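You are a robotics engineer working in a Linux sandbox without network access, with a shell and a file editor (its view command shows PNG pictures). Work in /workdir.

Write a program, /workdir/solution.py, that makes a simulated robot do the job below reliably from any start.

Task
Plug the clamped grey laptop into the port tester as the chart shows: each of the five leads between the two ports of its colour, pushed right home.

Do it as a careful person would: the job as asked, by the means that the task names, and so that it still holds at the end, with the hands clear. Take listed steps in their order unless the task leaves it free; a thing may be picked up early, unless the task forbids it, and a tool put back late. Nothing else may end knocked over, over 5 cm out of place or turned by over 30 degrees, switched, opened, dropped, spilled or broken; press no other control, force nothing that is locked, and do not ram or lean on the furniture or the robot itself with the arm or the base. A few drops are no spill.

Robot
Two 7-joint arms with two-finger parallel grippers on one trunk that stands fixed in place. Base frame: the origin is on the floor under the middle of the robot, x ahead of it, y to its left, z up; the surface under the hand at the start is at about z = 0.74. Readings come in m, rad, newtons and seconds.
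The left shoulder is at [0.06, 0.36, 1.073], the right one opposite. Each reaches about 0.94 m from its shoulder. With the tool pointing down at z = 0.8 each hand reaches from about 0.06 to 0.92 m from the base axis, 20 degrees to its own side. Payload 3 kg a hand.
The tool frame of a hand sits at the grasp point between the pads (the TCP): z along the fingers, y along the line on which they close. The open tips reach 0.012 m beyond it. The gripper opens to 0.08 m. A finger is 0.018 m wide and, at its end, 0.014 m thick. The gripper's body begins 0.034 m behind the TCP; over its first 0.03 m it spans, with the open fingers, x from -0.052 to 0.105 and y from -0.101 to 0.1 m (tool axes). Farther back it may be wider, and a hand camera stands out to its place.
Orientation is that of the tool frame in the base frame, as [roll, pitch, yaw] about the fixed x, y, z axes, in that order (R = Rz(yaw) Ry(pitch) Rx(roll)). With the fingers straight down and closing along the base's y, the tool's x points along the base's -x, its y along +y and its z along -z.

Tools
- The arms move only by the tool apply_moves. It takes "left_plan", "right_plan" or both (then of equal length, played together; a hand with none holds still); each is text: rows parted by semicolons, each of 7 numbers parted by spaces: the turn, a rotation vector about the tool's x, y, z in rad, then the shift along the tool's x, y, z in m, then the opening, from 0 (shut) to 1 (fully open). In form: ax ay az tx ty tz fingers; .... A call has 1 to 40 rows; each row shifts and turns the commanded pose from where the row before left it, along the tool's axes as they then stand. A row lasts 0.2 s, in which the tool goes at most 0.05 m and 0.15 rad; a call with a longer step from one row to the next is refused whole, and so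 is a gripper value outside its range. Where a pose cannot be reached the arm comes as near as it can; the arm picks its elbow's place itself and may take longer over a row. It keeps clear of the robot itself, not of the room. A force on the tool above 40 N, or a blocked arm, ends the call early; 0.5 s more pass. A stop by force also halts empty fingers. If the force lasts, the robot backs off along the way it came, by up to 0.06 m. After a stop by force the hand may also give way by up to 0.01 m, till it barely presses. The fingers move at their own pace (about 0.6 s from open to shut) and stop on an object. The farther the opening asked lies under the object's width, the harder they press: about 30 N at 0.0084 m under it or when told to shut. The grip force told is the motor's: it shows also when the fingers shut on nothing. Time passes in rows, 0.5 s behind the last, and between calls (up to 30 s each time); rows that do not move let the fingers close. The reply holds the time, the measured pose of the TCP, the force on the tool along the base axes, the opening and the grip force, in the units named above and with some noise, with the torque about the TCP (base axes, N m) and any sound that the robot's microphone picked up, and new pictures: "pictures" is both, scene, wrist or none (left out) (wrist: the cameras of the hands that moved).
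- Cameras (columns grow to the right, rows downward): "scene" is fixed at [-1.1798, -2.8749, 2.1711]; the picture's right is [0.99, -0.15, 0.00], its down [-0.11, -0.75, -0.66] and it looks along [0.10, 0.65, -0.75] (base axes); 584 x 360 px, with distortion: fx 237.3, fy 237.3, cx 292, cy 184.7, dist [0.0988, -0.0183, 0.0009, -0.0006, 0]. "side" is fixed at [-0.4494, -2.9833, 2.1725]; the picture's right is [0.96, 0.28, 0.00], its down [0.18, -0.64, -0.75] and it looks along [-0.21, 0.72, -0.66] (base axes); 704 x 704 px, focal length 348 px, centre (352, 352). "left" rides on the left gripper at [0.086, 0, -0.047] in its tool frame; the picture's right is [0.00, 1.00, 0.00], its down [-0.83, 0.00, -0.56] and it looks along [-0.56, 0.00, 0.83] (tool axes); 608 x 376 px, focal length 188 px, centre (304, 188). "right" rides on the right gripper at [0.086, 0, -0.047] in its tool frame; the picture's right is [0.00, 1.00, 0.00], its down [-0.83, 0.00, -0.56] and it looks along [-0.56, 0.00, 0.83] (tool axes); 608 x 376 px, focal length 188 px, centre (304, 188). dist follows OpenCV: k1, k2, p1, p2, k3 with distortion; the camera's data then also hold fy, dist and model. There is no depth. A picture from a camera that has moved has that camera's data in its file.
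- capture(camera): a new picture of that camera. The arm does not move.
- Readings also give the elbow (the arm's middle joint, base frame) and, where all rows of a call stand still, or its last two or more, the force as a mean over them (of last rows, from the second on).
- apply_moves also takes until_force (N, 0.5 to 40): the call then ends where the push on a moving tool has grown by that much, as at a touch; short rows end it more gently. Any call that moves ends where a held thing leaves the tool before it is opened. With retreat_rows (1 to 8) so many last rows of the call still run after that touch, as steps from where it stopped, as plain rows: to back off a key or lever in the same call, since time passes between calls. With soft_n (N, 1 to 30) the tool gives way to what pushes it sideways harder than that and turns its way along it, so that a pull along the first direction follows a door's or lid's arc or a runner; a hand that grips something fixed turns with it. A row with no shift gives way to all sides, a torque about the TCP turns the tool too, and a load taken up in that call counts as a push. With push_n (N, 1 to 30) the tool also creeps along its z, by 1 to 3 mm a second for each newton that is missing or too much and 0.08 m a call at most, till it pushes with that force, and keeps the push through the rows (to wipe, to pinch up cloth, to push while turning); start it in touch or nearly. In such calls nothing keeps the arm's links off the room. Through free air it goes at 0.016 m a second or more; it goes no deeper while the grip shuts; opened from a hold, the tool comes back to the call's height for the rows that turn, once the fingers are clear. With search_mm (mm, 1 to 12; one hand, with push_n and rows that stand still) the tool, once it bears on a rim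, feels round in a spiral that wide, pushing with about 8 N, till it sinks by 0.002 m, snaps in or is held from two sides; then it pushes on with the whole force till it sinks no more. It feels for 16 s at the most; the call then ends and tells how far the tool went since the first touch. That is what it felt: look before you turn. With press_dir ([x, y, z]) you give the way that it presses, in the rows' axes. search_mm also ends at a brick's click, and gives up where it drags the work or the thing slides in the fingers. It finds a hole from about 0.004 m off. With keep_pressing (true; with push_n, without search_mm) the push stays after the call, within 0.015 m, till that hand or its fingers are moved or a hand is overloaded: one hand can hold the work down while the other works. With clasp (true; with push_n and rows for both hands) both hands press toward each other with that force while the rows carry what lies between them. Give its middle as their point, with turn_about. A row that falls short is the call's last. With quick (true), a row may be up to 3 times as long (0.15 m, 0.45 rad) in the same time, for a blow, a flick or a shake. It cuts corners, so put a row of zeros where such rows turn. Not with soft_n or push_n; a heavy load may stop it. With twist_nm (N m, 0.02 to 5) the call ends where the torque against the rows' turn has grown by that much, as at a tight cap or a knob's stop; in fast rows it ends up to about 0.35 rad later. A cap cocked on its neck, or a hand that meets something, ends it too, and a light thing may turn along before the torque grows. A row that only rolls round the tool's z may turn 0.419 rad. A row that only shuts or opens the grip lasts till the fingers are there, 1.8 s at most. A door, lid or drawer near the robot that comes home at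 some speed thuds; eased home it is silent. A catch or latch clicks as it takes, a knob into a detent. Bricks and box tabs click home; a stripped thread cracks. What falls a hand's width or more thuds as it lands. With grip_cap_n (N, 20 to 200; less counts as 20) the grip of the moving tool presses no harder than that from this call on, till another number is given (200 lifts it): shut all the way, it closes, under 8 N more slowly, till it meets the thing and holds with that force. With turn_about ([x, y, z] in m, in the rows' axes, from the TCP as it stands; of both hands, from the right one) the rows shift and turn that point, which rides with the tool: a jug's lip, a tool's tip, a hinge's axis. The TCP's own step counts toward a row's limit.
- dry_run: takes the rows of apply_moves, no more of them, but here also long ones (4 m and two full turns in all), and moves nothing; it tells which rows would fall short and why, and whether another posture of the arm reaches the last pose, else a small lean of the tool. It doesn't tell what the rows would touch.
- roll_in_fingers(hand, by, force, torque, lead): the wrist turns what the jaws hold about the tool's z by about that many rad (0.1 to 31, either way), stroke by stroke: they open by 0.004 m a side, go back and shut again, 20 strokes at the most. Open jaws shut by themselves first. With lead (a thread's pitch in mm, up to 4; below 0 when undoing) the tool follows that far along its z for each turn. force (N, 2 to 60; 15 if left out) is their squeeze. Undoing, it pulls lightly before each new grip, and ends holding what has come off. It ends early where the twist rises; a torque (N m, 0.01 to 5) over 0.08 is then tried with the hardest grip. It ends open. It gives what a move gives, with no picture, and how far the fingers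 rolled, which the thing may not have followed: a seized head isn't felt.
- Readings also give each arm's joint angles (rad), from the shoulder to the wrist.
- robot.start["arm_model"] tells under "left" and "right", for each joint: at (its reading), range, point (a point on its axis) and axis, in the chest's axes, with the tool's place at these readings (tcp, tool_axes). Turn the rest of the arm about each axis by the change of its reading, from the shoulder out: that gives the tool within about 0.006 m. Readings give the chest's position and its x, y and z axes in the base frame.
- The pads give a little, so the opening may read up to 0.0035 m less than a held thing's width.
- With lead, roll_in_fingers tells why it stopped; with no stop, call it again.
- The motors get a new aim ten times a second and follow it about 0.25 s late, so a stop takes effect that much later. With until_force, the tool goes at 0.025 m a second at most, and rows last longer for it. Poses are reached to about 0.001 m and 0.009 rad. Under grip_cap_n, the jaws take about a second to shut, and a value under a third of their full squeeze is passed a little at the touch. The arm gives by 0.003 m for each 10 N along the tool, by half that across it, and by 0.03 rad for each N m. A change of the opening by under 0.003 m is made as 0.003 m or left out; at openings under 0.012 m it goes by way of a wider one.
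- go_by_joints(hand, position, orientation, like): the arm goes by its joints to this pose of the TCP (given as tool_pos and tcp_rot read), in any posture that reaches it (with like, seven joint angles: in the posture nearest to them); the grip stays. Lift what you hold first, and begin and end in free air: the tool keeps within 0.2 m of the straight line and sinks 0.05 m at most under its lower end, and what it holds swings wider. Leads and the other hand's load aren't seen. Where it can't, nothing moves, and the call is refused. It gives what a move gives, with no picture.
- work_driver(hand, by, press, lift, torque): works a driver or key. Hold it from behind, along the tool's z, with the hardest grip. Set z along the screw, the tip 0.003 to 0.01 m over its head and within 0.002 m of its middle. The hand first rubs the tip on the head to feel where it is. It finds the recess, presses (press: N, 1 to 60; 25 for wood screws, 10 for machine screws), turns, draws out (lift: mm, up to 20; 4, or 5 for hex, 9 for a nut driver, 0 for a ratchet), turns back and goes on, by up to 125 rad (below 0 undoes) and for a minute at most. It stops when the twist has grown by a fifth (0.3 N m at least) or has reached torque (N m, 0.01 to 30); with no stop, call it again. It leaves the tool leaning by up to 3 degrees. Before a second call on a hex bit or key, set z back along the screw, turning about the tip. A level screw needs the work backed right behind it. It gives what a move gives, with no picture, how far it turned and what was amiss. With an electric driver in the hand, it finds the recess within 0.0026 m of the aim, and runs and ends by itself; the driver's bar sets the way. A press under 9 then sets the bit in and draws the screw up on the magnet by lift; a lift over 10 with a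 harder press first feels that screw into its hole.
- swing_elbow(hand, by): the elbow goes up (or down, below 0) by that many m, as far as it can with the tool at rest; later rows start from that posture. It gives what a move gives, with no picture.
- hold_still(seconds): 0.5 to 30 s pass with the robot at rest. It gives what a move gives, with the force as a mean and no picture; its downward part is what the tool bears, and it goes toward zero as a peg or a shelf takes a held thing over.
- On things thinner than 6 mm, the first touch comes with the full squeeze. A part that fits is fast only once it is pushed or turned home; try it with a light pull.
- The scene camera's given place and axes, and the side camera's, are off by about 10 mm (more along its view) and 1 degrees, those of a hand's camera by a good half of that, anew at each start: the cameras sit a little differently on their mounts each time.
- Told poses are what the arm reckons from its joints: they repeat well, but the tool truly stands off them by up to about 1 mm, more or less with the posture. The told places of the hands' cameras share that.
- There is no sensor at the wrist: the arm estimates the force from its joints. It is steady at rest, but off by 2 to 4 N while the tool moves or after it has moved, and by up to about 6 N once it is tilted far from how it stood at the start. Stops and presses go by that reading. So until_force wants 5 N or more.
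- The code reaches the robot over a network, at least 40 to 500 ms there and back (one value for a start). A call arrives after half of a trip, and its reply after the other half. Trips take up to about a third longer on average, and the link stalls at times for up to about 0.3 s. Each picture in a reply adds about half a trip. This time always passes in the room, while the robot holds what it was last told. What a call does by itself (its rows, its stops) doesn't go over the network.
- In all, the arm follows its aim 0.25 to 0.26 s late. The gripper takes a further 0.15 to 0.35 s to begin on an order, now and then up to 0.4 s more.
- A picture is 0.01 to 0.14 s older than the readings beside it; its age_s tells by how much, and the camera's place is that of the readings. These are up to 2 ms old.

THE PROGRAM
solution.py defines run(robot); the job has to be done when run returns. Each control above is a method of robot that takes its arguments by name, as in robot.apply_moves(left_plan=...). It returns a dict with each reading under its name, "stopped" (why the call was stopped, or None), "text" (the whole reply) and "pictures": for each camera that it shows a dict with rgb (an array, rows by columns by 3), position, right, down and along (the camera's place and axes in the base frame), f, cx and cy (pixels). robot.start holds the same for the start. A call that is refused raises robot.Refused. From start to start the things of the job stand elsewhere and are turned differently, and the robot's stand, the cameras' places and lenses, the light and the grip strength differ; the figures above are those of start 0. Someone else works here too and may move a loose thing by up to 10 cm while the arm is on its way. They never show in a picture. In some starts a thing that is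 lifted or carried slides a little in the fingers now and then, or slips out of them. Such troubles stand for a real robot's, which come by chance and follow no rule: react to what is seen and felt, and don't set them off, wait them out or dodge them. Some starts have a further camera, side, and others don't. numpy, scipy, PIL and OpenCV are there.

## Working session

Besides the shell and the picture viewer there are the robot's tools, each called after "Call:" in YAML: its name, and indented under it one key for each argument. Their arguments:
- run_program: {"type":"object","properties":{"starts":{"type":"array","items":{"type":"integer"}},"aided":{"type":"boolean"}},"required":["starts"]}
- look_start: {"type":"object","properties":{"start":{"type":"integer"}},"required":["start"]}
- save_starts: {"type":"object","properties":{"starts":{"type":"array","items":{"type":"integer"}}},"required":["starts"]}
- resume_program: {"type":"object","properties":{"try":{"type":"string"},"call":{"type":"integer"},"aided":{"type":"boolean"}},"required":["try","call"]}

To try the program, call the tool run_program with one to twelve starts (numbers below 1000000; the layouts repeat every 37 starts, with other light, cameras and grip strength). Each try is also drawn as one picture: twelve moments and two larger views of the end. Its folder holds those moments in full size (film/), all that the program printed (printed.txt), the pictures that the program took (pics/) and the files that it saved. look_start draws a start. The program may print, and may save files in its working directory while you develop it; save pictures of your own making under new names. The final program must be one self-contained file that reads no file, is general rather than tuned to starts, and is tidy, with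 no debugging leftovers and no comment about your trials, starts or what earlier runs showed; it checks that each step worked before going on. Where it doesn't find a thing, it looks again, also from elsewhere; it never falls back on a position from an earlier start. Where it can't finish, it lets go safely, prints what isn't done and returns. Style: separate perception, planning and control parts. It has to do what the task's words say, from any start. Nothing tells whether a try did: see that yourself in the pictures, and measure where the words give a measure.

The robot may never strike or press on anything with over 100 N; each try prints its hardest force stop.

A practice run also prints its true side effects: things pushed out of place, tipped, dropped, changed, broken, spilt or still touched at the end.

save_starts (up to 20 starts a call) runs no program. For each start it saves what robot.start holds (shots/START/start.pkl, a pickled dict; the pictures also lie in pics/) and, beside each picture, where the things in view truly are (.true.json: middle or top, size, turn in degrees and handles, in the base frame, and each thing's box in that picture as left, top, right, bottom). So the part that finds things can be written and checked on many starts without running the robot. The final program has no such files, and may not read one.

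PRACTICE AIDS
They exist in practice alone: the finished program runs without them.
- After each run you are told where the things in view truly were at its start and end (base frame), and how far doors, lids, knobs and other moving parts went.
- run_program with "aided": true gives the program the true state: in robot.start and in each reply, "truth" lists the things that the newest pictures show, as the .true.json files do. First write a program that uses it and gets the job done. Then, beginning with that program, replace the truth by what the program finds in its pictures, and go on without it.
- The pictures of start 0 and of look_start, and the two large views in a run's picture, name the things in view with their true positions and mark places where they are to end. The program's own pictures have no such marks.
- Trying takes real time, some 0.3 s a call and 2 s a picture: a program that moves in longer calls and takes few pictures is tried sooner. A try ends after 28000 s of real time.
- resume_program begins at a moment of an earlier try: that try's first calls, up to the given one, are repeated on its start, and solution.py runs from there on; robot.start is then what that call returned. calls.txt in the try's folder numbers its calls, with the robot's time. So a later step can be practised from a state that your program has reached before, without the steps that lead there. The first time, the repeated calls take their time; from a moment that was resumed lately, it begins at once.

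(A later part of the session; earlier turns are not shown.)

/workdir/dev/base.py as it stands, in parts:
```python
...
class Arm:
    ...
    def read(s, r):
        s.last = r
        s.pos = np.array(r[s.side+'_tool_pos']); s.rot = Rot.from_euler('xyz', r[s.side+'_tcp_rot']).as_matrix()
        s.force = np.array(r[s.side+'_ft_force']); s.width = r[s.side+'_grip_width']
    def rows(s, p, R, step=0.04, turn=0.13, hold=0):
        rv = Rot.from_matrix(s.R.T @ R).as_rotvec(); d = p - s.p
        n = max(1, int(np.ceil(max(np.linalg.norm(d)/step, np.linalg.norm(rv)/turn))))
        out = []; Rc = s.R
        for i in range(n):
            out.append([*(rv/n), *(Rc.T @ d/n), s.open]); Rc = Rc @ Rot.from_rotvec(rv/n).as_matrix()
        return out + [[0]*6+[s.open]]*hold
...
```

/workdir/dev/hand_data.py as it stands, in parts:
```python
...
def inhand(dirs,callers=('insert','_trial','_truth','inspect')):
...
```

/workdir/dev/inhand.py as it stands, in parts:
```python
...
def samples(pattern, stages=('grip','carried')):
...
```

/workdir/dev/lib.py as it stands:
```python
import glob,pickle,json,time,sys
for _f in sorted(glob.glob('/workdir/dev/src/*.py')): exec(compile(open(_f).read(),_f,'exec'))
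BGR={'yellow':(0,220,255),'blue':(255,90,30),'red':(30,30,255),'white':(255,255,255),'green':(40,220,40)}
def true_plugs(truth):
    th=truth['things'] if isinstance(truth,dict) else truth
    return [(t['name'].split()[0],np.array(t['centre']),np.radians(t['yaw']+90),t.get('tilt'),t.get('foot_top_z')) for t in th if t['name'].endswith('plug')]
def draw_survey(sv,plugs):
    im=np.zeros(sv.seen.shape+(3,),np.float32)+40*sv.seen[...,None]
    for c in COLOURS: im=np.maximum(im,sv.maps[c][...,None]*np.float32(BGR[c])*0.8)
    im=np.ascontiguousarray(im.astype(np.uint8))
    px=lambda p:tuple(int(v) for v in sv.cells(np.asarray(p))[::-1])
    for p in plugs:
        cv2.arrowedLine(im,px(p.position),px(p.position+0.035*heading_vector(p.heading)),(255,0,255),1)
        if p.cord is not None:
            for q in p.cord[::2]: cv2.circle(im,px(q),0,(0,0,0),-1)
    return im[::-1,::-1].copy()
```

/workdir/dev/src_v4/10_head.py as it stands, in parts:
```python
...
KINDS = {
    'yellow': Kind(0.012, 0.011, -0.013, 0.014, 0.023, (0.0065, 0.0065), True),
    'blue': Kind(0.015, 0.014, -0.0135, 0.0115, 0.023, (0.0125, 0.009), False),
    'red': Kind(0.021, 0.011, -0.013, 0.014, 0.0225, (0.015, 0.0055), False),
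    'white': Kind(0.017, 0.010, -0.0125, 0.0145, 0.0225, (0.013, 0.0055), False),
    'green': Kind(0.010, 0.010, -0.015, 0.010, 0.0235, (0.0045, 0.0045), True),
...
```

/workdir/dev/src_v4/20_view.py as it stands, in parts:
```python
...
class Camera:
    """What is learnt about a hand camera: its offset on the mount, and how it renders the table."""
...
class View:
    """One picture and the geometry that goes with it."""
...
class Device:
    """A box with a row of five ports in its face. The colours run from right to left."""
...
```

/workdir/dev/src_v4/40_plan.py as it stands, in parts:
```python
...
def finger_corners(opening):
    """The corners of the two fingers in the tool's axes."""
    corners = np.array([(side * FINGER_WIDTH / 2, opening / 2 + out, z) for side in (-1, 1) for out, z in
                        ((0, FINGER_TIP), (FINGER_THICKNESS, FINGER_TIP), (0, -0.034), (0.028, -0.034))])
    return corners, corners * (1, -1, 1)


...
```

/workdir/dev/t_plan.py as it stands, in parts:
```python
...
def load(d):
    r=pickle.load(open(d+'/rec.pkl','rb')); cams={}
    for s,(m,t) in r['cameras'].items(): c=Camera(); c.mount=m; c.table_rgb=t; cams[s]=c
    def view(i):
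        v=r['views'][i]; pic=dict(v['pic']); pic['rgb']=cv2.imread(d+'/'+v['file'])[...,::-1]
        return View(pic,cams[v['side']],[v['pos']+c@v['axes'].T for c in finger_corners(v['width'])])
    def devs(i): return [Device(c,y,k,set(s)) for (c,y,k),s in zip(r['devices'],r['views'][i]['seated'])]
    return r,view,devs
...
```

View /workdir/view/a.png

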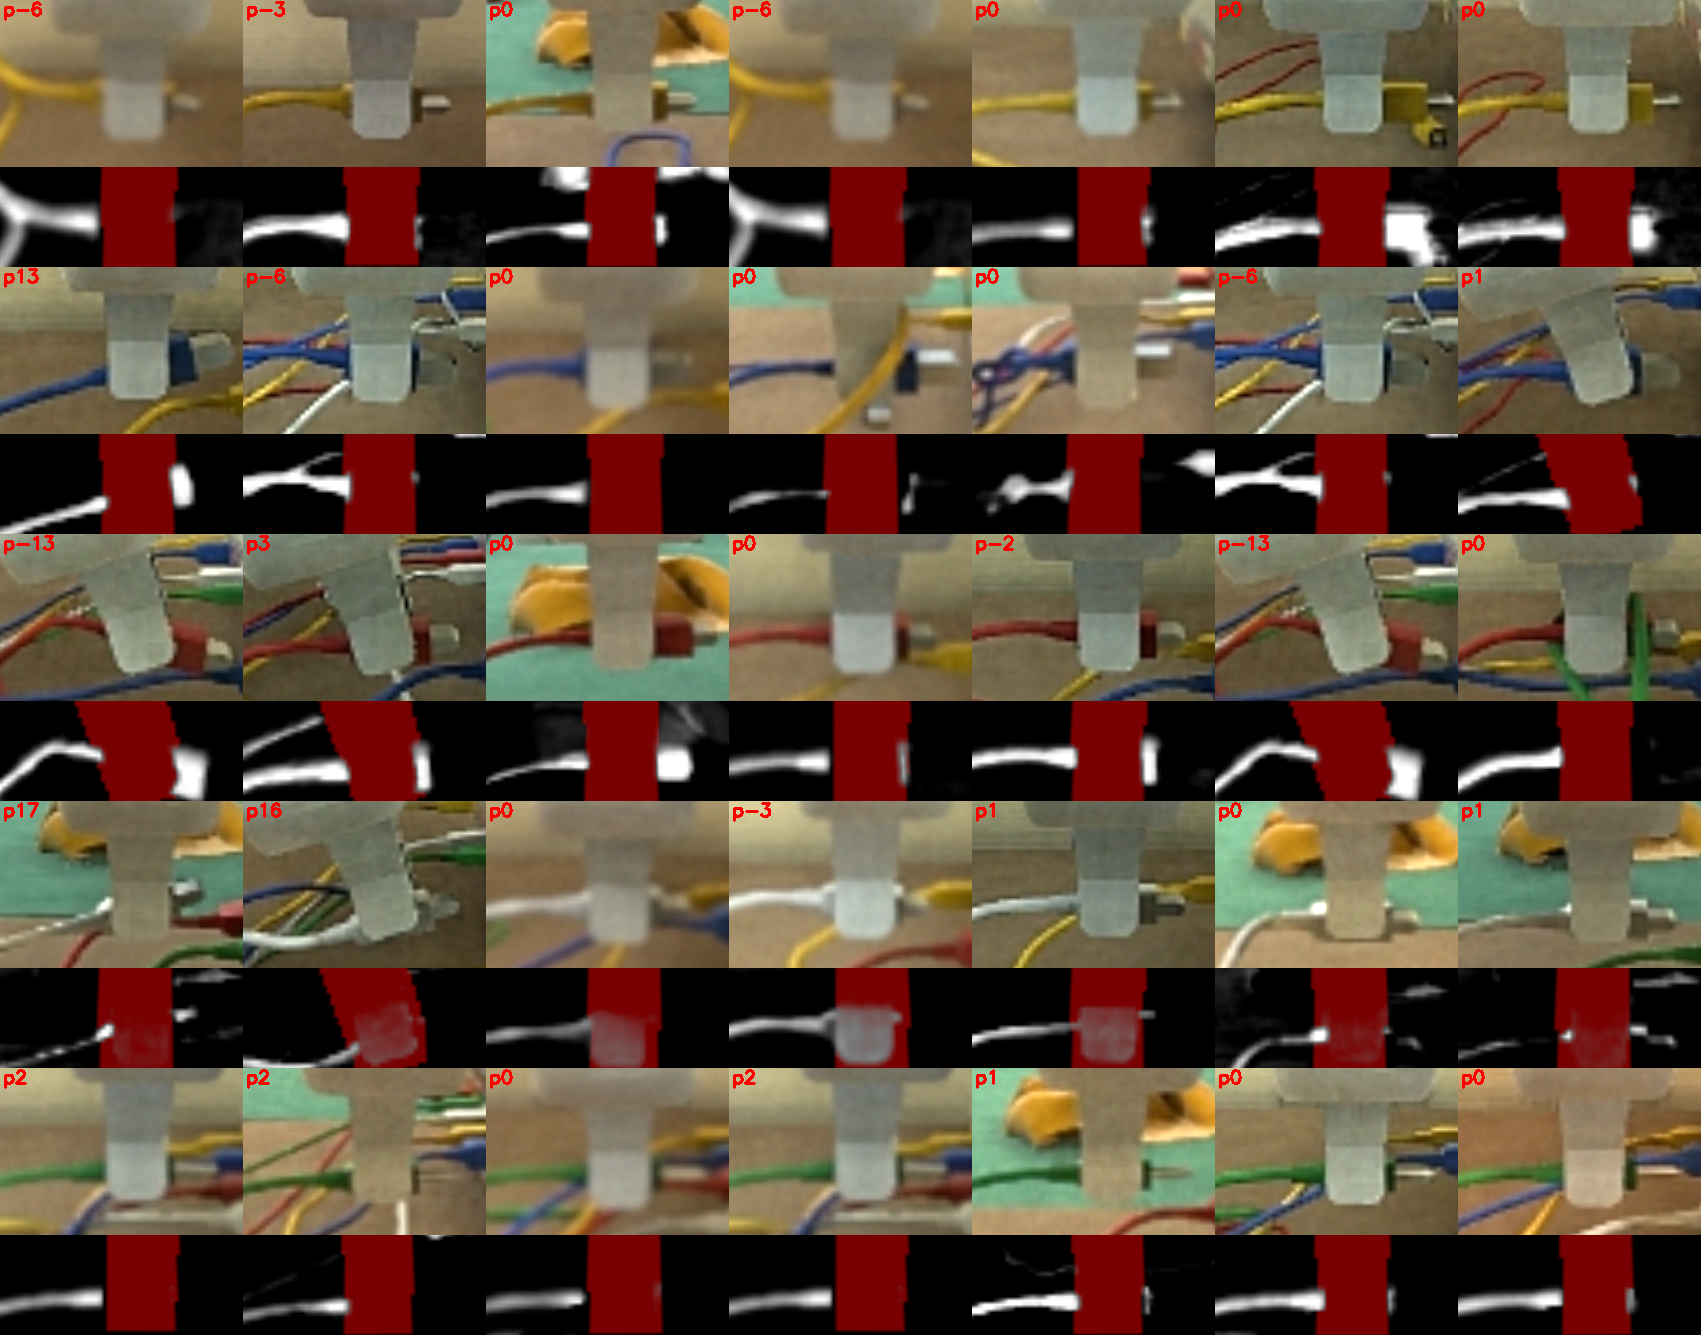

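```bash
cd /workdir; cat > dev/t_pre.py <<'E'
exec(open('/workdir/dev/inhand.py').read().split("if __name__")[0].split("def samples")[0]+"\ndef samples"+open('/workdir/dev/inhand.py').read().split("def samples")[1].split("if __name__")[0])
S=samples('runs/02[2-5]_*',('grip',)); R={}; rows=[]
for d,i,c,st,al,up,p in S:
    if d not in R: R[d]=pickle.load(open(d+'/rec.pkl','rb'))['views']
    V=R[d]
    if V[i-1]['caller']!='aim': continue
    now=min([q for q in true_plugs(V[i]['truth']) if q[0]==c],key=lambda q:np.linalg.norm(q[1]-V[i]['pos']))
    P=[q for q in true_plugs(V[i-1]['truth']) if q[0]==c]
    if not P: continue
    pre=min(P,key=lambda q:np.linalg.norm(q[1]-now[1]))
    rows.append((d[5:],i,c,pre[3]-90,p,round((pre[1][2]-0.74-KINDS[c].height/2)*1000),round((now[1][2]-pre[1][2])*1000),al,up))
print(len(rows))
for r in rows:
    if max(abs(r[3]),abs(r[4]))>=7: print(*r,sep=' ',end=' | ')
A=np.array([r[3:5] for r in rows]); print('\n',np.histogram(A[:,1]-A[:,0],[-90,-10,-6,-3.5,3.5,6,10,90])[0])
E
python3 dev/t_pre.py
```

```text
Traceback (most recent call last):
  File "/workdir/dev/t_pre.py", line 1, in <module>
    exec(open('/workdir/dev/inhand.py').read().split("if __name__")[0].split("def samples")[0]+"\ndef samples"+open('/workdir/dev/inhand.py').read().split("def samples")[1].split("if __name__")[0])
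    ~~~~^^^^^^^^^^^^^^^^^^^^^^^^^^^^^^^^^^^^^^^^^^^^^^^^^^^^^^^^^^^^^^^^^^^^^^^^^^^^^^^^^^^^^^^^^^^^^^^^^^^^^^^^^^^^^^^^^^^^^^^^^^^^^^^^^^^^^^^^^^^^^^^^^^^^^^^^^^^^^^^^^^^^^^^^^^^^^^^^^^^^^^^^^^^^^
  File "<string>", line 1
    exec(open('/workdir/dev/t_plan.py').read().split("
                                                     ^
SyntaxError: unterminated string literal (detected at line 1)
```

```bash
cd /workdir; cat > dev/base.py <<'E'
exec(open('/workdir/dev/lib.py').read())
import re,os
def load(d):
    r=pickle.load(open(d+'/rec.pkl','rb')); cams={}
    for s,(m,t) in r['cameras'].items(): c=Camera(); c.mount=m; c.table_rgb=t; cams[s]=c
    def view(i):
        v=r['views'][i]; pic=dict(v['pic']); pic['rgb']=cv2.imread(d+'/'+v['file'])[...,::-1]
        return View(pic,cams[v['side']],[v['pos']+c@v['axes'].T for c in finger_corners(v['width'])])
    def devs(i): return [Device(c,y,k,set(s)) for (c,y,k),s in zip(r['devices'],r['views'][i]['seated'])]
    return r,view,devs
def samples(pattern, stages=('grip','carried')):
    out=[]
    for d in sorted(glob.glob(pattern)):
        if not os.path.exists(d+'/rec.pkl'): continue
        colour=None; act=None
        for line in open(d+'/log.txt'):
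            m=re.match(r'\s+(insert|park|drag) (\w+) ',line)
            if m: act,colour=m.groups()
            m=re.match(r'\s*[\d.]+ (\w+) .*\{v(\d+) hand (\S+) (\S+) p(\S+)',line)
            if m and m[1] in stages and act!='drag' and abs(float(m[3]))<20:
                out.append((d,int(m[2]),colour,m[1],float(m[3]),float(m[4]),float(m[5])))
    return out
E
sed -i "1s/.*/exec(open('\/workdir\/dev\/base.py').read())/" dev/t_pre.py dev/t_hull.py; python3 dev/t_pre.py | sed 's/_start/_/g'
```

```text
542
022_1 21 red 0 -8.0 0 3 5.0 -5.0 | 022_1 64 red -7 -7.0 2 0 2.0 -8.0 | 022_1 72 red -7 -7.0 2 0 2.0 -6.0 | 022_13 68 blue 7 7.0 3 0 3.0 -7.0 | 022_13 72 blue 7 7.0 3 0 2.0 -6.0 | 022_13 76 blue 7 7.0 3 0 -2.0 -3.0 | 022_13 139 blue -1 -11.0 2 3 12.0 -6.0 | 022_18 60 red -7 -7.0 2 0 -1.0 -7.0 | 022_24 78 green 1 -7.0 2 0 3.0 -9.0 | 022_26 100 blue 8 7.0 2 0 2.0 -9.0 | 022_26 178 yellow -8 1.0 3 -2 -4.0 -12.0 | 022_26 228 yellow -11 -5.0 3 -1 1.0 -9.0 | 022_26 234 white 8 8.0 1 0 -4.0 -9.0 | 022_32 41 blue 16 15.0 3 0 4.0 -10.0 | 022_32 69 blue 8 8.0 2 0 3.0 -5.0 | 022_32 267 green -11 -5.0 2 -1 4.0 -8.0 | 022_7 95 red -8 -8.0 2 0 0.0 -7.0 | 023_10 138 white -19 -4.0 4 -3 11.0 -19.0 | 023_10 304 white -11 -11.0 3 0 2.0 -5.0 | 023_10 338 white -14 -14.0 3 0 2.0 -11.0 | 023_10 366 white -19 -19.0 4 0 -3.0 -8.0 | 023_10 376 white -18 -19.0 4 0 1.0 -4.0 | 023_10 386 white -18 -18.0 4 0 1.0 -4.0 | 023_15 110 green -10 -9.0 3 -1 3.0 -7.0 | 023_19 77 yellow -8 -11.0 3 0 1.0 -5.0 | 023_19 85 yellow -15 -15.0 4 0 -1.0 -3.0 | 023_20 125 red -5 -8.0 2 0 8.0 -12.0 | 023_3 50 blue -7 -7.0 1 0 1.0 -8.0 | 023_4 153 white -15 -14.0 3 0 2.0 -10.0 | 023_4 173 white -9 -9.0 2 0 4.0 -11.0 | 024_12 39 blue -11 -11.0 3 -1 2.0 -6.0 | 024_12 104 white 19 18.0 5 0 3.0 -12.0 | 024_13 31 blue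 10 10.0 1 1 4.0 -9.0 | 024_13 151 yellow -8 0.0 2 -1 16.0 -10.0 | 024_14 58 yellow -8 -12.0 4 0 -3.0 -5.0 | 024_21 63 blue -7 -7.0 1 0 1.0 -5.0 | 024_26 18 red -16 -16.0 4 0 1.0 -10.0 | 024_26 40 blue 11 12.0 2 0 5.0 -13.0 | 024_26 94 red -13 -13.0 3 1 -1.0 -7.0 | 024_26 131 red 0 16.0 4 1 -4.0 -5.0 | 024_32 15 blue 0 -26.0 0 7 7.0 -0.0 | 024_32 21 blue -11 0.0 4 -3 -3.0 -12.0 | 024_32 86 blue -8 -9.0 3 0 1.0 -4.0 | 024_32 104 blue -7 -7.0 2 0 8.0 -8.0 | 024_4 31 blue -9 -9.0 2 0 -1.0 -4.0 | 024_4 152 white 11 6.0 5 0 18.0 -12.0 | 024_4 167 white 15 10.0 6 0 -3.0 -3.0 | 024_9 57 yellow 14 6.0 5 0 7.0 -12.0 | 025_1 136 blue -9 -5.0 2 -1 -2.0 -9.0 | 025_2 92 red -13 -13.0 3 1 9.0 -10.0 | 025_2 115 red -20 -26.0 9 2 3.0 -13.0 | 025_2 119 red -7 -14.0 7 1 4.0 -7.0 | 025_2 400 white 18 17.0 7 -1 -1.0 -10.0 | 025_2 433 white 16 16.0 5 0 3.0 -14.0 | 025_2 484 blue -9 -9.0 2 0 1.0 -9.0 | 025_2 488 blue -15 -15.0 3 0 4.0 -11.0 | 025_2 492 blue -5 13.0 5 -1 8.0 -7.0 | 
 [  1   5   8 512   6   6   4]
```

```bash
cd /workdir; ls dev dev/src; cp dev/src_v4/70_job.py dev/src/70_job.py; diff -r dev/src dev/src_v4; wc -l dev/src/*; cat dev/src/10_head.py dev/src/20_view.py
```

```text
dev:
R
aim.py
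ba0.py
base.py
brief.py
build.sh
cal0.pkl
colstat.py
crops.py
debug.py
exp_collect.py
exp_elbow.py
exp_posture.py
exp_roll.py
exp_search.py
exp_shed.py
exp_turn.py
geom.py
hand_data.py
inhand.py
lib.py
mont.py
pushstat.py
runstat.py
shapes.pkl
sheet.py
solution_019.py
src
src_v1
src_v2
src_v3
src_v4
t_cal.py
t_cal2.py
t_find.py
t_first.py
t_hand0.py
t_hand1.py
t_hand2.py
t_hand3.py
t_hand4.py
t_hand5.py
t_hang.py
t_hull.py
t_init.py
t_layer.py
t_order.py
t_plan.py
t_pre.py
t_roll.py
t_side.py
t_span.py
tri.py
truthplot.py
unused_hand.py

dev/src:
10_head.py
20_view.py
30_table.py
40_plan.py
60_arm.py
65_port.py
70_job.py
  131 dev/src/10_head.py
  249 dev/src/20_view.py
  229 dev/src/30_table.py
  339 dev/src/40_plan.py
  132 dev/src/60_arm.py
  160 dev/src/65_port.py
  285 dev/src/70_job.py
 1525 total
"""Plug the laptop into the port tester: five leads, each between the two ports of its colour.

The two rows of ports are found with the hand cameras, which are calibrated on them. Then, plug by
plug, the table is surveyed, a grasp is planned, and the plug is picked up and pushed home until it
snaps. Plugs that can't be taken as they lie are first moved to a better place.
"""
import itertools
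from collections import Counter
from dataclasses import dataclass, field, replace

import cv2
import numpy as np
from scipy.optimize import least_squares, linear_sum_assignment, minimize
from scipy.spatial.transform import Rotation

# ----------------------------------------------------------------------------------------------
# Dimensions of the things and of the hand (m)
# ----------------------------------------------------------------------------------------------


@dataclass(frozen=True)
class Kind:
    """One sort of plug. Lengths run along its axis from the middle of the whole plug."""
    width: float
    height: float
    rear: float
    front: float
    tip: float
    hole: tuple
    round_nose: bool

    @property
    def on_side(self):
        return replace(self, width=self.height, height=self.width, hole=self.hole[::-1])

    def lies_flat(self, held_width):
        """Whether a plug that is so wide in the fingers is rolled the right way for its port."""
        return self.round_nose or -(self.width - self.height) / 2 < held_width - self.width < 0.0013

    @property
    def grip_place(self):
        """Where along it to hold the plug, so that the fingers stay off the face when it is home."""
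        return min(-0.0005, self.front - FINGER_WIDTH / 2 - 0.0045)


KINDS = {
    'yellow': Kind(0.012, 0.011, -0.013, 0.014, 0.023, (0.0065, 0.0065), True),
    'blue': Kind(0.015, 0.014, -0.0135, 0.0115, 0.023, (0.0125, 0.009), False),
    'red': Kind(0.021, 0.011, -0.013, 0.014, 0.0225, (0.015, 0.0055), False),
    'white': Kind(0.017, 0.010, -0.0125, 0.0145, 0.0225, (0.013, 0.0055), False),
    'green': Kind(0.010, 0.010, -0.015, 0.010, 0.0235, (0.0045, 0.0045), True),
}
COLOURS = tuple(KINDS)
SLEEVE_LENGTH = 0.010
CORD_RADIUS = 0.0021
CORD_LENGTH = 0.44

NOMINAL_TABLE_Z = 0.74
PORT_HEIGHT = 0.051
PORT_PITCH = 0.042
PLATE_SIZE = (0.031, 0.020)
DEVICE_HALF_WIDTH = 0.108
DEVICE_DEPTH = 0.12
DEVICE_TOP = 0.028
TABLE_DEPTH = 0.31
TABLE_MARGIN = 0.30
CORD_STEP = 0.005
PHANTOM_QUALITY = 0.45
PLUG_QUALITY = 0.66
CERTAIN_QUALITY = 0.88

SIDES = ('left', 'right')
OTHER = {'left': 'right', 'right': 'left'}
SHOULDERS = {'left': np.array([0.06, 0.36, 1.073]), 'right': np.array([0.06, -0.36, 1.073])}
FULL_OPENING = 0.08
FINGER_TIP = 0.012
FINGER_WIDTH = 0.018
FINGER_THICKNESS = 0.0145
GRIP_GIVE = 0.0008
UP = np.array([0.0, 0.0, 1.0])
FINGERS_DOWN = np.diag([-1.0, 1.0, -1.0])


def heading_vector(yaw):
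    return np.array([np.cos(yaw), np.sin(yaw), 0.0])


def wrap(angle):
    return (angle + np.pi) % (2 * np.pi) - np.pi


def frame(yaw, pitch=0.0, roll=0.0):
    """Axes of a thing that points along yaw, nose up by pitch."""
    return Rotation.from_euler('ZYX', [yaw, -pitch, roll]).as_matrix()


def box_corners(low, high):
    return np.array(list(itertools.product(*zip(low, high))))


@dataclass(frozen=True)
class Pose:
    """A hand with its fingers down and its camera looking along yaw.

    The tips are swung ahead by tilt, and then to the left by roll.
    """
    position: np.ndarray
    yaw: float = 0.0
    tilt: float = 0.0
    roll: float = 0.0

    @staticmethod
    def from_axes(position, axes):
        yaw, roll, dip = Rotation.from_matrix(axes @ FINGERS_DOWN).as_euler('ZXY')
        return Pose(position, yaw, -dip, roll)

    @property
    def angles(self):
        return np.array([self.yaw, self.tilt, self.roll])

    @property
    def axes(self):
        return frame(self.yaw, 0.0, self.roll) @ frame(0.0, self.tilt) @ FINGERS_DOWN

    def shifted(self, offset):
        return replace(self, position=self.position + offset)

    def at_height(self, z):
        return self.shifted(UP * (z - self.position[2]))


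# ----------------------------------------------------------------------------------------------
# Perception
# ----------------------------------------------------------------------------------------------

TABLE_TINT = np.float32([0.513, 0.427, 0.333])
CONTRAST = {'yellow': np.float32([1, 1, -1]), 'blue': np.float32([-1, 0, 2]), 'red': np.float32([2, -1, 0]),
            'white': np.float32([1, 1, 1]), 'green': np.float32([-1, 2, 0])}


class Camera:
    """What is learnt about a hand camera: its offset on the mount, and how it renders the table."""

    def __init__(self):
        self.mount = np.zeros(6)
        self.table_rgb = np.array([100.0, 82.0, 60.0], np.float32)


class View:
    """One picture and the geometry that goes with it."""

    def __init__(self, picture, camera, fingers=()):
        self.rgb = np.asarray(picture['rgb'])
        self.camera = camera
        self.fingers = list(fingers)
        self.told_origin = np.asarray(picture['position'], float)
        self.told_axes = np.stack([picture[name] for name in ('right', 'down', 'along')], 1)
        self.focal = picture['f']
        self.centre = np.array([picture['cx'], picture['cy']]) - 0.5
        self.cover_maps = None

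    def pose(self, mount=None):
        mount = self.camera.mount if mount is None else mount
        return (self.told_origin + self.told_axes @ mount[:3],
                self.told_axes @ Rotation.from_rotvec(mount[3:]).as_matrix())

    def project(self, points, mount=None):
        origin, axes = self.pose(mount)
        local = (points - origin) @ axes
        return local[..., :2] / np.maximum(local[..., 2:], 1e-4) * self.focal + self.centre

    def shows(self, points, border=0):
        pixels = self.project(points)
        limit = np.array(self.rgb.shape[1::-1]) - 1 - border
        return np.all((pixels >= border) & (pixels <= limit), axis=-1)

    def sample(self, image, points):
        """Values of an image of this view at a two-dimensional array of points in space."""
        pixels = np.clip(self.project(points), -9, 9999).astype(np.float32)
        return cv2.remap(image, pixels[..., 0], pixels[..., 1], cv2.INTER_LINEAR)

    def pixel_size(self, points):
        """The length that one pixel spans at these points."""
        return np.linalg.norm(points - self.pose()[0], axis=-1) / self.focal

    def unobstructed(self, solids=()):
        """1 at the pixels that show neither the fingers nor one of the solids (sets of corners)."""
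        mask = np.ones(self.rgb.shape[:2], np.float32)
        for corners in [*self.fingers, *solids]:
            outline = cv2.convexHull(np.clip(self.project(corners), -9999, 9999).astype(np.int32))
            cv2.fillConvexPoly(mask, outline, 0)
        return cv2.erode(mask, np.ones((3, 3)))

    def balanced(self):
        """The picture scaled so that white plastic in full light reads 1 in each channel."""
        image = cv2.GaussianBlur(self.rgb.astype(np.float32), (0, 0), 0.6) / self.camera.table_rgb
        level = image.mean(-1)
        like_table = (np.ptp(image, axis=-1) < 0.1 * level) & (level > 0.5) & (level < 1.5)
        exposure = np.median(level[like_table]) if like_table.mean() > 0.03 else 1.0
        return image * TABLE_TINT / exposure

    def cover(self, colour):
        """For each pixel, how much of it is covered by that colour (0 to 1)."""
        if self.cover_maps is None:
            self.cover_maps = colour_cover(self.balanced())
        return self.cover_maps[colour]


def ramp(value, low, high):
    return np.clip((value - low) / (high - low), 0, 1).astype(np.float32)


def colour_cover(image):
    red, green, blue = np.moveaxis(image, -1, 0)

    def excess(more, less):
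        return (more - less) / (more + less + 0.05)

    return {
        'yellow': ramp(excess(green, blue), 0.15, 0.5) * ramp(excess(red, green), -0.08, 0.0),
        'blue': ramp(excess(blue, red), -0.05, 0.38) * ramp(excess(blue, green), 0.0, 0.1)
        * ramp(blue - red, 0.02, 0.08),
        'red': ramp(excess(red, green), 0.12, 0.42),
        'white': ramp(image.min(-1), 0.40, 0.78),
        'green': ramp(excess(green, red), -0.04, 0.28) * ramp(excess(green, blue), 0.10, 0.17),
    }


def level_grid(xs, ys, z):
    x, y = np.meshgrid(xs, ys, indexing='ij')
    return np.stack([x, y, np.full_like(x, z)], -1)


def measure_table_colour(view):
    """Median colour of the bare table ahead of the robot."""
    points = level_grid(np.arange(0.44, 0.56, 0.005), np.arange(-0.2, 0.3, 0.005), NOMINAL_TABLE_Z)
    return np.median(view.sample(view.rgb, points)[view.shows(points)], axis=0).astype(np.float32)


@dataclass
class Device:
    """A box with a row of five ports in its face. The colours run from right to left."""
    centre: np.ndarray
    yaw: float
    colours: tuple
    seated: set = field(default_factory=set)

    @property
    def axes(self):
        return frame(self.yaw)

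    def offset(self, colour):
        return PORT_PITCH * (self.colours.index(colour) - 2)

    def port(self, colour):
        return self.centre + self.axes[:, 1] * self.offset(colour)

    def face_points(self, middle, half_width, half_height, step):
        across, up = np.meshgrid(np.arange(-half_width, half_width + step / 2, step),
                                 np.arange(-half_height, half_height + step / 2, step))
        return middle + across[..., None] * self.axes[:, 1] + up[..., None] * UP

    def boxes(self, overhang=0.0):
        """The body, and each seated plug with so much of its cord, as (low, high) in the device's axes."""
        boxes = [((0, -DEVICE_HALF_WIDTH, -PORT_HEIGHT), (DEVICE_DEPTH, DEVICE_HALF_WIDTH, DEVICE_TOP))]
        for colour in self.seated:
            kind, middle = KINDS[colour], self.offset(colour)
            boxes.append(((kind.rear - kind.front - SLEEVE_LENGTH - overhang, middle - kind.width / 2, -kind.height / 2),
                          (0, middle + kind.width / 2, kind.height / 2)))
        return boxes

    def solids(self):
        return [self.centre + box_corners(*box) @ self.axes.T for box in self.boxes()]


def find_port_rows(view):
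    """Rough places of the rows of five differently coloured plates in a distant view."""
    step = 0.003
    pitch, wing = round(PORT_PITCH / step), round(0.011 / step)
    points = level_grid(np.arange(0.48, 0.88, step), np.arange(-0.55, 0.6, step),
                        NOMINAL_TABLE_Z + PORT_HEIGHT)
    slots = []
    for colour in COLOURS:
        cover = view.sample(view.cover(colour), points)

        def beside(cells):
            return np.roll(cover, cells, 1), np.roll(cover, -cells, 1)

        plate = np.minimum(*beside(wing - 1)) - np.maximum(*beside(pitch))
        slots.append([np.roll(plate, (2 - slot) * pitch, 1) for slot in range(5)])
    slots = np.array(slots)
    score = cv2.GaussianBlur((slots.max(0).mean(0) + slots.max(1).mean(0)) / 2, (0, 0), 1.0)
    rows = []
    for _ in range(2):
        i, j = np.unravel_index(score.argmax(), score.shape)
        if score[i, j] < 0.25:
            break
        order = linear_sum_assignment(-slots[:, :, i, j].T)[1]
        rows.append(Device(points[i, j].copy(), 0.0, tuple(COLOURS[k] for k in order)))
        score[:, max(0, j - 5 * pitch):j + 5 * pitch] = 0
    return sorted(rows, key=lambda row: -row.centre[1])


def plate_template(colour, half_width, half_height, step):
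    across, up = np.meshgrid(np.arange(-half_width, half_width + step / 2, step),
                             np.arange(-half_height, half_height + step / 2, step))
    kind = KINDS[colour]
    radial = np.hypot if kind.round_nose else np.maximum
    hole = radial(abs(across) / kind.hole[0], abs(up) / kind.hole[1]) < 0.5
    plate = (abs(across) < PLATE_SIZE[0] / 2) & (abs(up) < PLATE_SIZE[1] / 2)
    return cv2.GaussianBlur((plate & ~hole).astype(np.float32), (0, 0), 0.0007 / step)


def best_shift(view, device, colours, leeway, fine):
    """How far these ports together are seen off their places on the face, and how well they match."""
    step, half = (0.0002, (0.013, 0.008)) if fine else (0.0005, (0.020, 0.013))
    total = 0
    for colour in colours:
        image = view.rgb.astype(np.float32) @ CONTRAST[colour] if fine else view.cover(colour)
        points = device.face_points(device.port(colour), half[0] + leeway, half[1] + leeway, step)
        total = total + cv2.matchTemplate(view.sample(image, points), plate_template(colour, *half, step),
                                          cv2.TM_CCOEFF_NORMED)
    _, quality, _, (column, row) = cv2.minMaxLoc(total / len(colours))
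    return (column * step - leeway) * device.axes[:, 1] + (row * step - leeway) * UP, quality


def sight_ports(view, device, leeway):
    """The pixels at which the middles of the ports are seen, as pairs (colour, pixel)."""
    colours = [colour for colour in device.colours if view.shows(device.port(colour), 12)]
    fine = leeway < 0.005
    groups = [[colour] for colour in colours] if fine else [colours] * (len(colours) > 2)
    sightings = []
    for group in groups:
        shift, quality = best_shift(view, device, group, leeway, fine)
        if quality > (0.8 if fine else 0.4):
            sightings += [(colour, view.project(device.port(colour) + shift)) for colour in group]
    return sightings


def find_depth(view, device):
    """The device, moved toward or away from the robot until its row of ports has the size that it shows."""
    trials = [replace(device, centre=device.centre + (depth, 0, 0)) for depth in np.arange(-0.05, 0.051, 0.01)]
    return max(trials, key=lambda trial: best_shift(view, trial, trial.colours, 0.03, False)[1])


def shows_plug_in(view, device, colour):
    """Whether a view from above shows a plug's body before this port."""
    top = device.port(colour) + UP * KINDS[colour].height / 2
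    points = top + level_grid(np.arange(-0.022, -0.011, 0.002), (-0.002, 0.0, 0.002), 0.0) @ device.axes.T
    note('port', colour, float(view.sample(view.cover(colour), points).mean()))
    return view.sample(view.cover(colour), points).mean() > 0.4


def calibrate(camera, device, views, leeways):
    """Fit the camera's mount and the device's place to the ports in the views.

    Returns the number of sightings that agree with the result.
    """
    agreeing = 0
    for leeway in leeways:
        sightings = [(view, *sighting) for view in views for sighting in sight_ports(view, device, leeway)]
        if len(sightings) < 3:
            return 0

        def misfit(values):
            trial = Device(values[6:9], values[9], device.colours)
            errors = [view.project(trial.port(colour), values[:6]) - pixel
                      for view, colour, pixel in sightings]
            priors = [values[:3] / 0.006, values[3:6] / 0.012,
                      [(values[8] - NOMINAL_TABLE_Z - PORT_HEIGHT) / 0.002, values[9] / 0.1]]
            return np.concatenate(errors + [0.3 * np.concatenate(priors)])

        fit = least_squares(misfit, np.r_[camera.mount, device.centre, device.yaw],
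                            loss='soft_l1', f_scale=0.5, x_scale=0.01)
        camera.mount, device.centre, device.yaw = fit.x[:6], fit.x[6:9], fit.x[9]
        errors = np.linalg.norm(fit.fun[:2 * len(sightings)].reshape(-1, 2), axis=1)
        agreeing = int((errors < 0.8).sum())
    return agreeing
```

```bash
cd /workdir; cat dev/src/30_table.py
```

```text
@dataclass(eq=False)
class Plug:
    """A plug as it is seen, with the points of its cord from the sleeve on.

    It is taken to lie on the table. For each metre that it lies higher, it is truly farther by sight.
    """
    colour: str
    shape: Kind
    position: np.ndarray
    heading: float
    quality: float
    cord: np.ndarray = None
    sight: np.ndarray = None
    hidden: bool = False


def plug_silhouette(colour, kind, slant, along, across, blur):
    """How a plug covers the level plane through its axis, for rays that rise along slant."""
    half, sleeve_end = kind.width / 2, kind.rear - SLEEVE_LENGTH
    nose = ([(kind.front, kind.hole[0] / 2), (kind.tip, kind.hole[0] / 2)], kind.hole[1] / 2,
            0.4 if colour == 'white' else 0.0)
    parts = [([(sleeve_end - 0.02, CORD_RADIUS), (sleeve_end, CORD_RADIUS)], 0.001, 1.0),
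             ([(sleeve_end, 0.0025), (kind.rear, 0.0035)], 0.0015, 1.0),
             ([(kind.rear, 0.6 * half), (kind.rear + 0.005, half), (kind.front, half)], 0.42 * kind.height, 1.0)]
    parts.insert(len(parts) if slant[0] > 0 else 0, nose)
    zoom = 3
    step = (along[1] - along[0]) / zoom
    canvas = np.zeros((len(along) * zoom, len(across) * zoom), np.float32)
    for outline, half_height, value in parts:
        corners = np.array([np.array([x, side * y]) + level * slant for x, y in outline
                            for side in (-1, 1) for level in (-half_height, half_height)])
        cells = (corners - (along[0], across[0])) / step + (zoom - 1) / 2
        cv2.fillConvexPoly(canvas, cv2.convexHull(np.int32(np.round(cells[:, ::-1]))), value)
    canvas = cv2.resize(canvas, (len(across), len(along)), interpolation=cv2.INTER_AREA)
    return cv2.GaussianBlur(canvas, (0, 0), blur / (step * zoom))


class Survey:
    """What a set of views shows of the leads."""

    STEP = 0.001

    def __init__(self, views, devices):
        self.views = views
        solids = [solid for device in devices for solid in device.solids()]
        self.clear = [view.unobstructed(solids) for view in views]
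        self.evidence = {colour: [self.colour_evidence(view, clear, colour)
                                  for view, clear in zip(views, self.clear)] for colour in COLOURS}
        self.face = np.mean([device.centre[0] for device in devices])
        self.level = np.mean([device.centre[2] for device in devices]) - PORT_HEIGHT
        sides = [device.centre[1] for device in devices]
        self.corner = np.array([self.face - TABLE_DEPTH, min(sides) - TABLE_MARGIN])
        self.grid = level_grid(np.arange(self.corner[0], self.face + 0.06, self.STEP),
                               np.arange(self.corner[1], max(sides) + TABLE_MARGIN, self.STEP),
                               self.level + 0.004)
        weights = [self.weight(index, self.grid) for index in range(len(views))]
        self.seen = sum(weights) > 0
        self.maps = {colour: sum(weight * view.sample(view.cover(colour), self.grid)
                                 for view, weight in zip(views, weights)) / (sum(weights) + 1e-9)
                     for colour in COLOURS}
        seams = np.median(cv2.dilate(self.maps['white'], np.ones((1, 11))), axis=0) > 0.15
        self.maps['white'][:, seams] = 0

    @staticmethod
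    def colour_evidence(view, clear, colour):
        """The cover by a colour, with a middling value where something else may hide it."""
        others = np.max([view.cover(other) for other in COLOURS if other != colour], axis=0)
        return clear * np.maximum(view.cover(colour), 0.3 * others)

    def weight(self, index, points):
        """How well one of the views shows each of a two-dimensional array of points."""
        view = self.views[index]
        return np.float32(view.sample(self.clear[index], points) * (0.001 / view.pixel_size(points)) ** 6)

    def cells(self, points):
        """Row and column of the maps under each point."""
        cells = np.round((points[..., :2] - self.corner) / self.STEP).astype(int)
        return tuple(np.moveaxis(np.clip(cells, 0, np.array(self.seen.shape) - 1), -1, 0))

    def covers(self, point):
        return bool(np.all((self.corner < point[:2]) & (point[:2] < self.grid[-1, -1, :2])))

    def match_plug(self, guess, turns, leeway):
        """The plug that fits the views best, within leeway of a guess and turned by one of the turns."""
        colour, kind, position, step = guess.colour, guess.shape, guess.position, self.STEP
        reach = round(leeway / step)
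        along = np.arange(kind.rear - SLEEVE_LENGTH - 0.008, kind.tip + 0.008, step)
        half = round((kind.width / 2 + 0.009) / step)
        across = np.arange(-half, half + 1) * step
        patch = level_grid(along[0] + np.arange(-reach, len(along) + reach) * step,
                           np.arange(-half - reach, half + reach + 1) * step, 0.0)
        around = position + level_grid(*[np.linspace(-0.018, 0.018, 7)] * 2, 0.0)
        weights = np.array([self.weight(index, around) for index in range(len(self.views))])
        weights = weights.mean((1, 2)) * (weights > 0).mean((1, 2)) ** 8
        best = replace(guess, quality=-np.inf)
        if not weights.any():
            return best
        weights = np.where(weights > 0.1 * weights.max(), weights, 0)
        weights /= weights.sum()
        rays = np.array([view.pose()[0] - position for view in self.views])
        rays /= rays[:, 2:]
        for heading in guess.heading + np.radians(turns):
            axes, misfit = frame(heading), 0
            for view, image, weight, ray in zip(self.views, self.evidence[colour], weights, rays @ axes):
                if weight:
                    template = plug_silhouette(colour, kind, ray[:2], along, across,
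                                               0.8 * view.pixel_size(position))
                    errors = cv2.matchTemplate(view.sample(image, position + patch @ axes.T),
                                               template, cv2.TM_SQDIFF)
                    misfit = misfit + weight * errors / np.sum(template ** 2)
            row, column = np.unravel_index(misfit.argmin(), misfit.shape)
            if 1 - misfit[row, column] > best.quality:
                shift = axes @ (np.array([row - reach, column - reach, 0]) * step)
                best = replace(guess, position=position + shift, heading=wrap(heading), sight=weights @ rays,
                               quality=1 - float(misfit[row, column]))
        return best

    def fit_plug(self, guess, turns, leeway):
        return self.match_plug(self.match_plug(guess, turns, leeway), range(-9, 10, 3), 0.003)

    def fit_plug_at(self, colour, place):
        """The best fit near a place, lying flat or else on its side."""
        kind, fits = KINDS[colour], []
        for shape in (kind, kind.on_side) if kind.width > 1.5 * kind.height else (kind,):
            guess = Plug(colour, shape, np.r_[place[:2], self.level + shape.height / 2], 0.0, 0.0)
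            fits.append(self.fit_plug(guess, range(0, 360, 15), 0.009))
            if fits[-1].quality > CERTAIN_QUALITY:
                break
        return max(fits, key=lambda plug: plug.quality)

    def find_plugs(self, colour, count, phantoms):
        """Up to so many plugs of a colour that lie on the table, each with its cord."""
        thickness = cv2.GaussianBlur(self.maps[colour], (0, 0), 0.004 / self.STEP)
        plugs = []
        for _ in range(count + 6):
            _, peak, _, (column, row) = cv2.minMaxLoc(thickness)
            if peak < 0.3 or sum(plug.quality > CERTAIN_QUALITY for plug in plugs) == count:
                break
            cv2.circle(thickness, (column, row), round(0.016 / self.STEP), 0, -1)
            found = self.fit_plug_at(colour, self.grid[row, column])
            found.quality -= 0.1 * sum(overlap(found, phantom) for phantom in phantoms if phantom.colour == colour)
            if found.quality > max([PLUG_QUALITY] + [plug.quality for plug in plugs if overlap(found, plug)]):
                plugs = [plug for plug in plugs if not overlap(found, plug)] + [found]
        plugs = sorted(plugs, key=lambda plug: -plug.quality)[:count]
        for plug in plugs:
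            sleeve = plug.position + heading_vector(plug.heading) * (plug.shape.rear - SLEEVE_LENGTH)
            plug.cord = self.trace_cord(colour, sleeve, plug.heading + np.pi)
        return plugs

    def trace_cord(self, colour, start, direction, length=0.26):
        """Follow a cord from a point for as long as it can be seen."""
        ridge = cv2.GaussianBlur(self.maps[colour], (0, 0), 1.5)
        points = [start]
        turns = np.radians(np.arange(-40, 41, 4))
        ahead = np.arange(0.003, 0.015, 0.001)
        while len(points) * CORD_STEP < length:
            rays = np.array([heading_vector(direction + turn) for turn in turns])
            scores = ridge[self.cells(points[-1] + rays[:, None] * ahead[:, None])].mean(1) - 0.15 * turns ** 2
            if scores.max() < 0.2 or not self.covers(points[-1]):
                break
            direction += turns[scores.argmax()]
            points.append(points[-1] + heading_vector(direction) * CORD_STEP)
        return np.array(points)

    def find_hidden_plugs(self, colour):
        """Guesses at plugs that can't be seen: one at each place where a cord goes out of sight."""
        ridge = cv2.GaussianBlur(self.maps[colour], (0, 0), 1.5)
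        directions = np.radians(np.arange(0, 180, 10))
        lines = np.array([np.outer(np.arange(-0.01, 0.0101, 0.002), heading_vector(way)) for way in directions])
        plugs = []
        for _ in range(6):
            _, peak, _, (column, row) = cv2.minMaxLoc(ridge)
            if peak < 0.4:
                break
            seed = self.grid[row, column]
            direction = directions[ridge[self.cells(seed + lines)].mean(1).argmax()]
            forth, back = (self.trace_cord(colour, seed, direction + turn, CORD_LENGTH) for turn in (0, np.pi))
            piece = np.r_[back[::-1], forth]
            self.erase(ridge, piece, 0.025)
            for cord in (piece, piece[::-1]) if len(piece) > 9 else ():
                heading = np.arctan2(*(cord[0] - cord[3])[1::-1])
                position = cord[0] + heading_vector(heading) * (SLEEVE_LENGTH - KINDS[colour].rear)
                plugs.append(Plug(colour, KINDS[colour], position, heading, 0.0, cord, hidden=True))
        return plugs

    def lies_across(self, upper, lower):
        """Whether one lead hides a bit of another, whose cord goes on at both sides of it."""
        cover, below = self.maps[upper], self.maps[lower]
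        near = (cv2.blur(below, (15, 15)) > 0.08) & (cover > below + 0.3)
        rays = np.array([np.outer(np.arange(0.006, 0.0141, 0.002), heading_vector(way))
                         for way in np.radians(np.arange(0, 180, 10))])
        sides = [below[self.cells(self.grid[near][:, None, None] + sign * rays)].mean(-1) for sign in (1, -1)]
        return bool(np.any(np.minimum(*sides) * (cover - below)[near][:, None] > 0.5))

    def crossings(self, cover, start, ends):
        """About how many of the cords in a map lie across the straight ways from one point to others."""
        ways = self.cells(np.linspace(start, ends, 120))
        lengths = np.linalg.norm((ends - start)[:, :2], axis=1)
        return cv2.GaussianBlur(cover, (0, 0), 2)[ways].mean(0) * lengths / (2 * CORD_RADIUS)

    def erase(self, image, line, width):
        cv2.polylines(image, [np.int32(np.c_[self.cells(np.array(line))[::-1]])], False, 0, round(width / self.STEP))

    def clutter(self, plug):
        """A map of all leads, without the given plug and the traced part of its cord."""
        kind = plug.shape
        maps = {colour: cover.copy() for colour, cover in self.maps.items()}
        rear, front, tip = plug.position + np.outer([kind.rear + 0.004, kind.front, kind.tip],
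                                                    heading_vector(plug.heading))
        self.erase(maps[plug.colour], [rear, front], kind.width + 0.012)
        self.erase(maps[plug.colour], [rear, *plug.cord], 0.011)
        self.erase(maps['white'], [front, tip], kind.hole[0] + 0.008)
        return np.max(list(maps.values()), axis=0)


def overlap(plug, other):
    """Whether two sightings are of the same plug."""
    along, across, _ = abs((plug.position - other.position) @ frame(other.heading))
    return along < 0.022 and across < 0.7 * max(plug.shape.width, other.shape.width)


def triangulate(far, near):
    """Where a plug is that was seen from afar and from near by, and how far the sightings disagree."""
    parallax, apart = far.sight - near.sight, near.position - far.position
    rise = np.clip(parallax @ apart / (parallax @ parallax + 0.05), 0.0, 0.02)
    rise = rise if rise > 0.003 else 0.0
    return near.position + rise * near.sight, np.linalg.norm(apart - rise * parallax)
```

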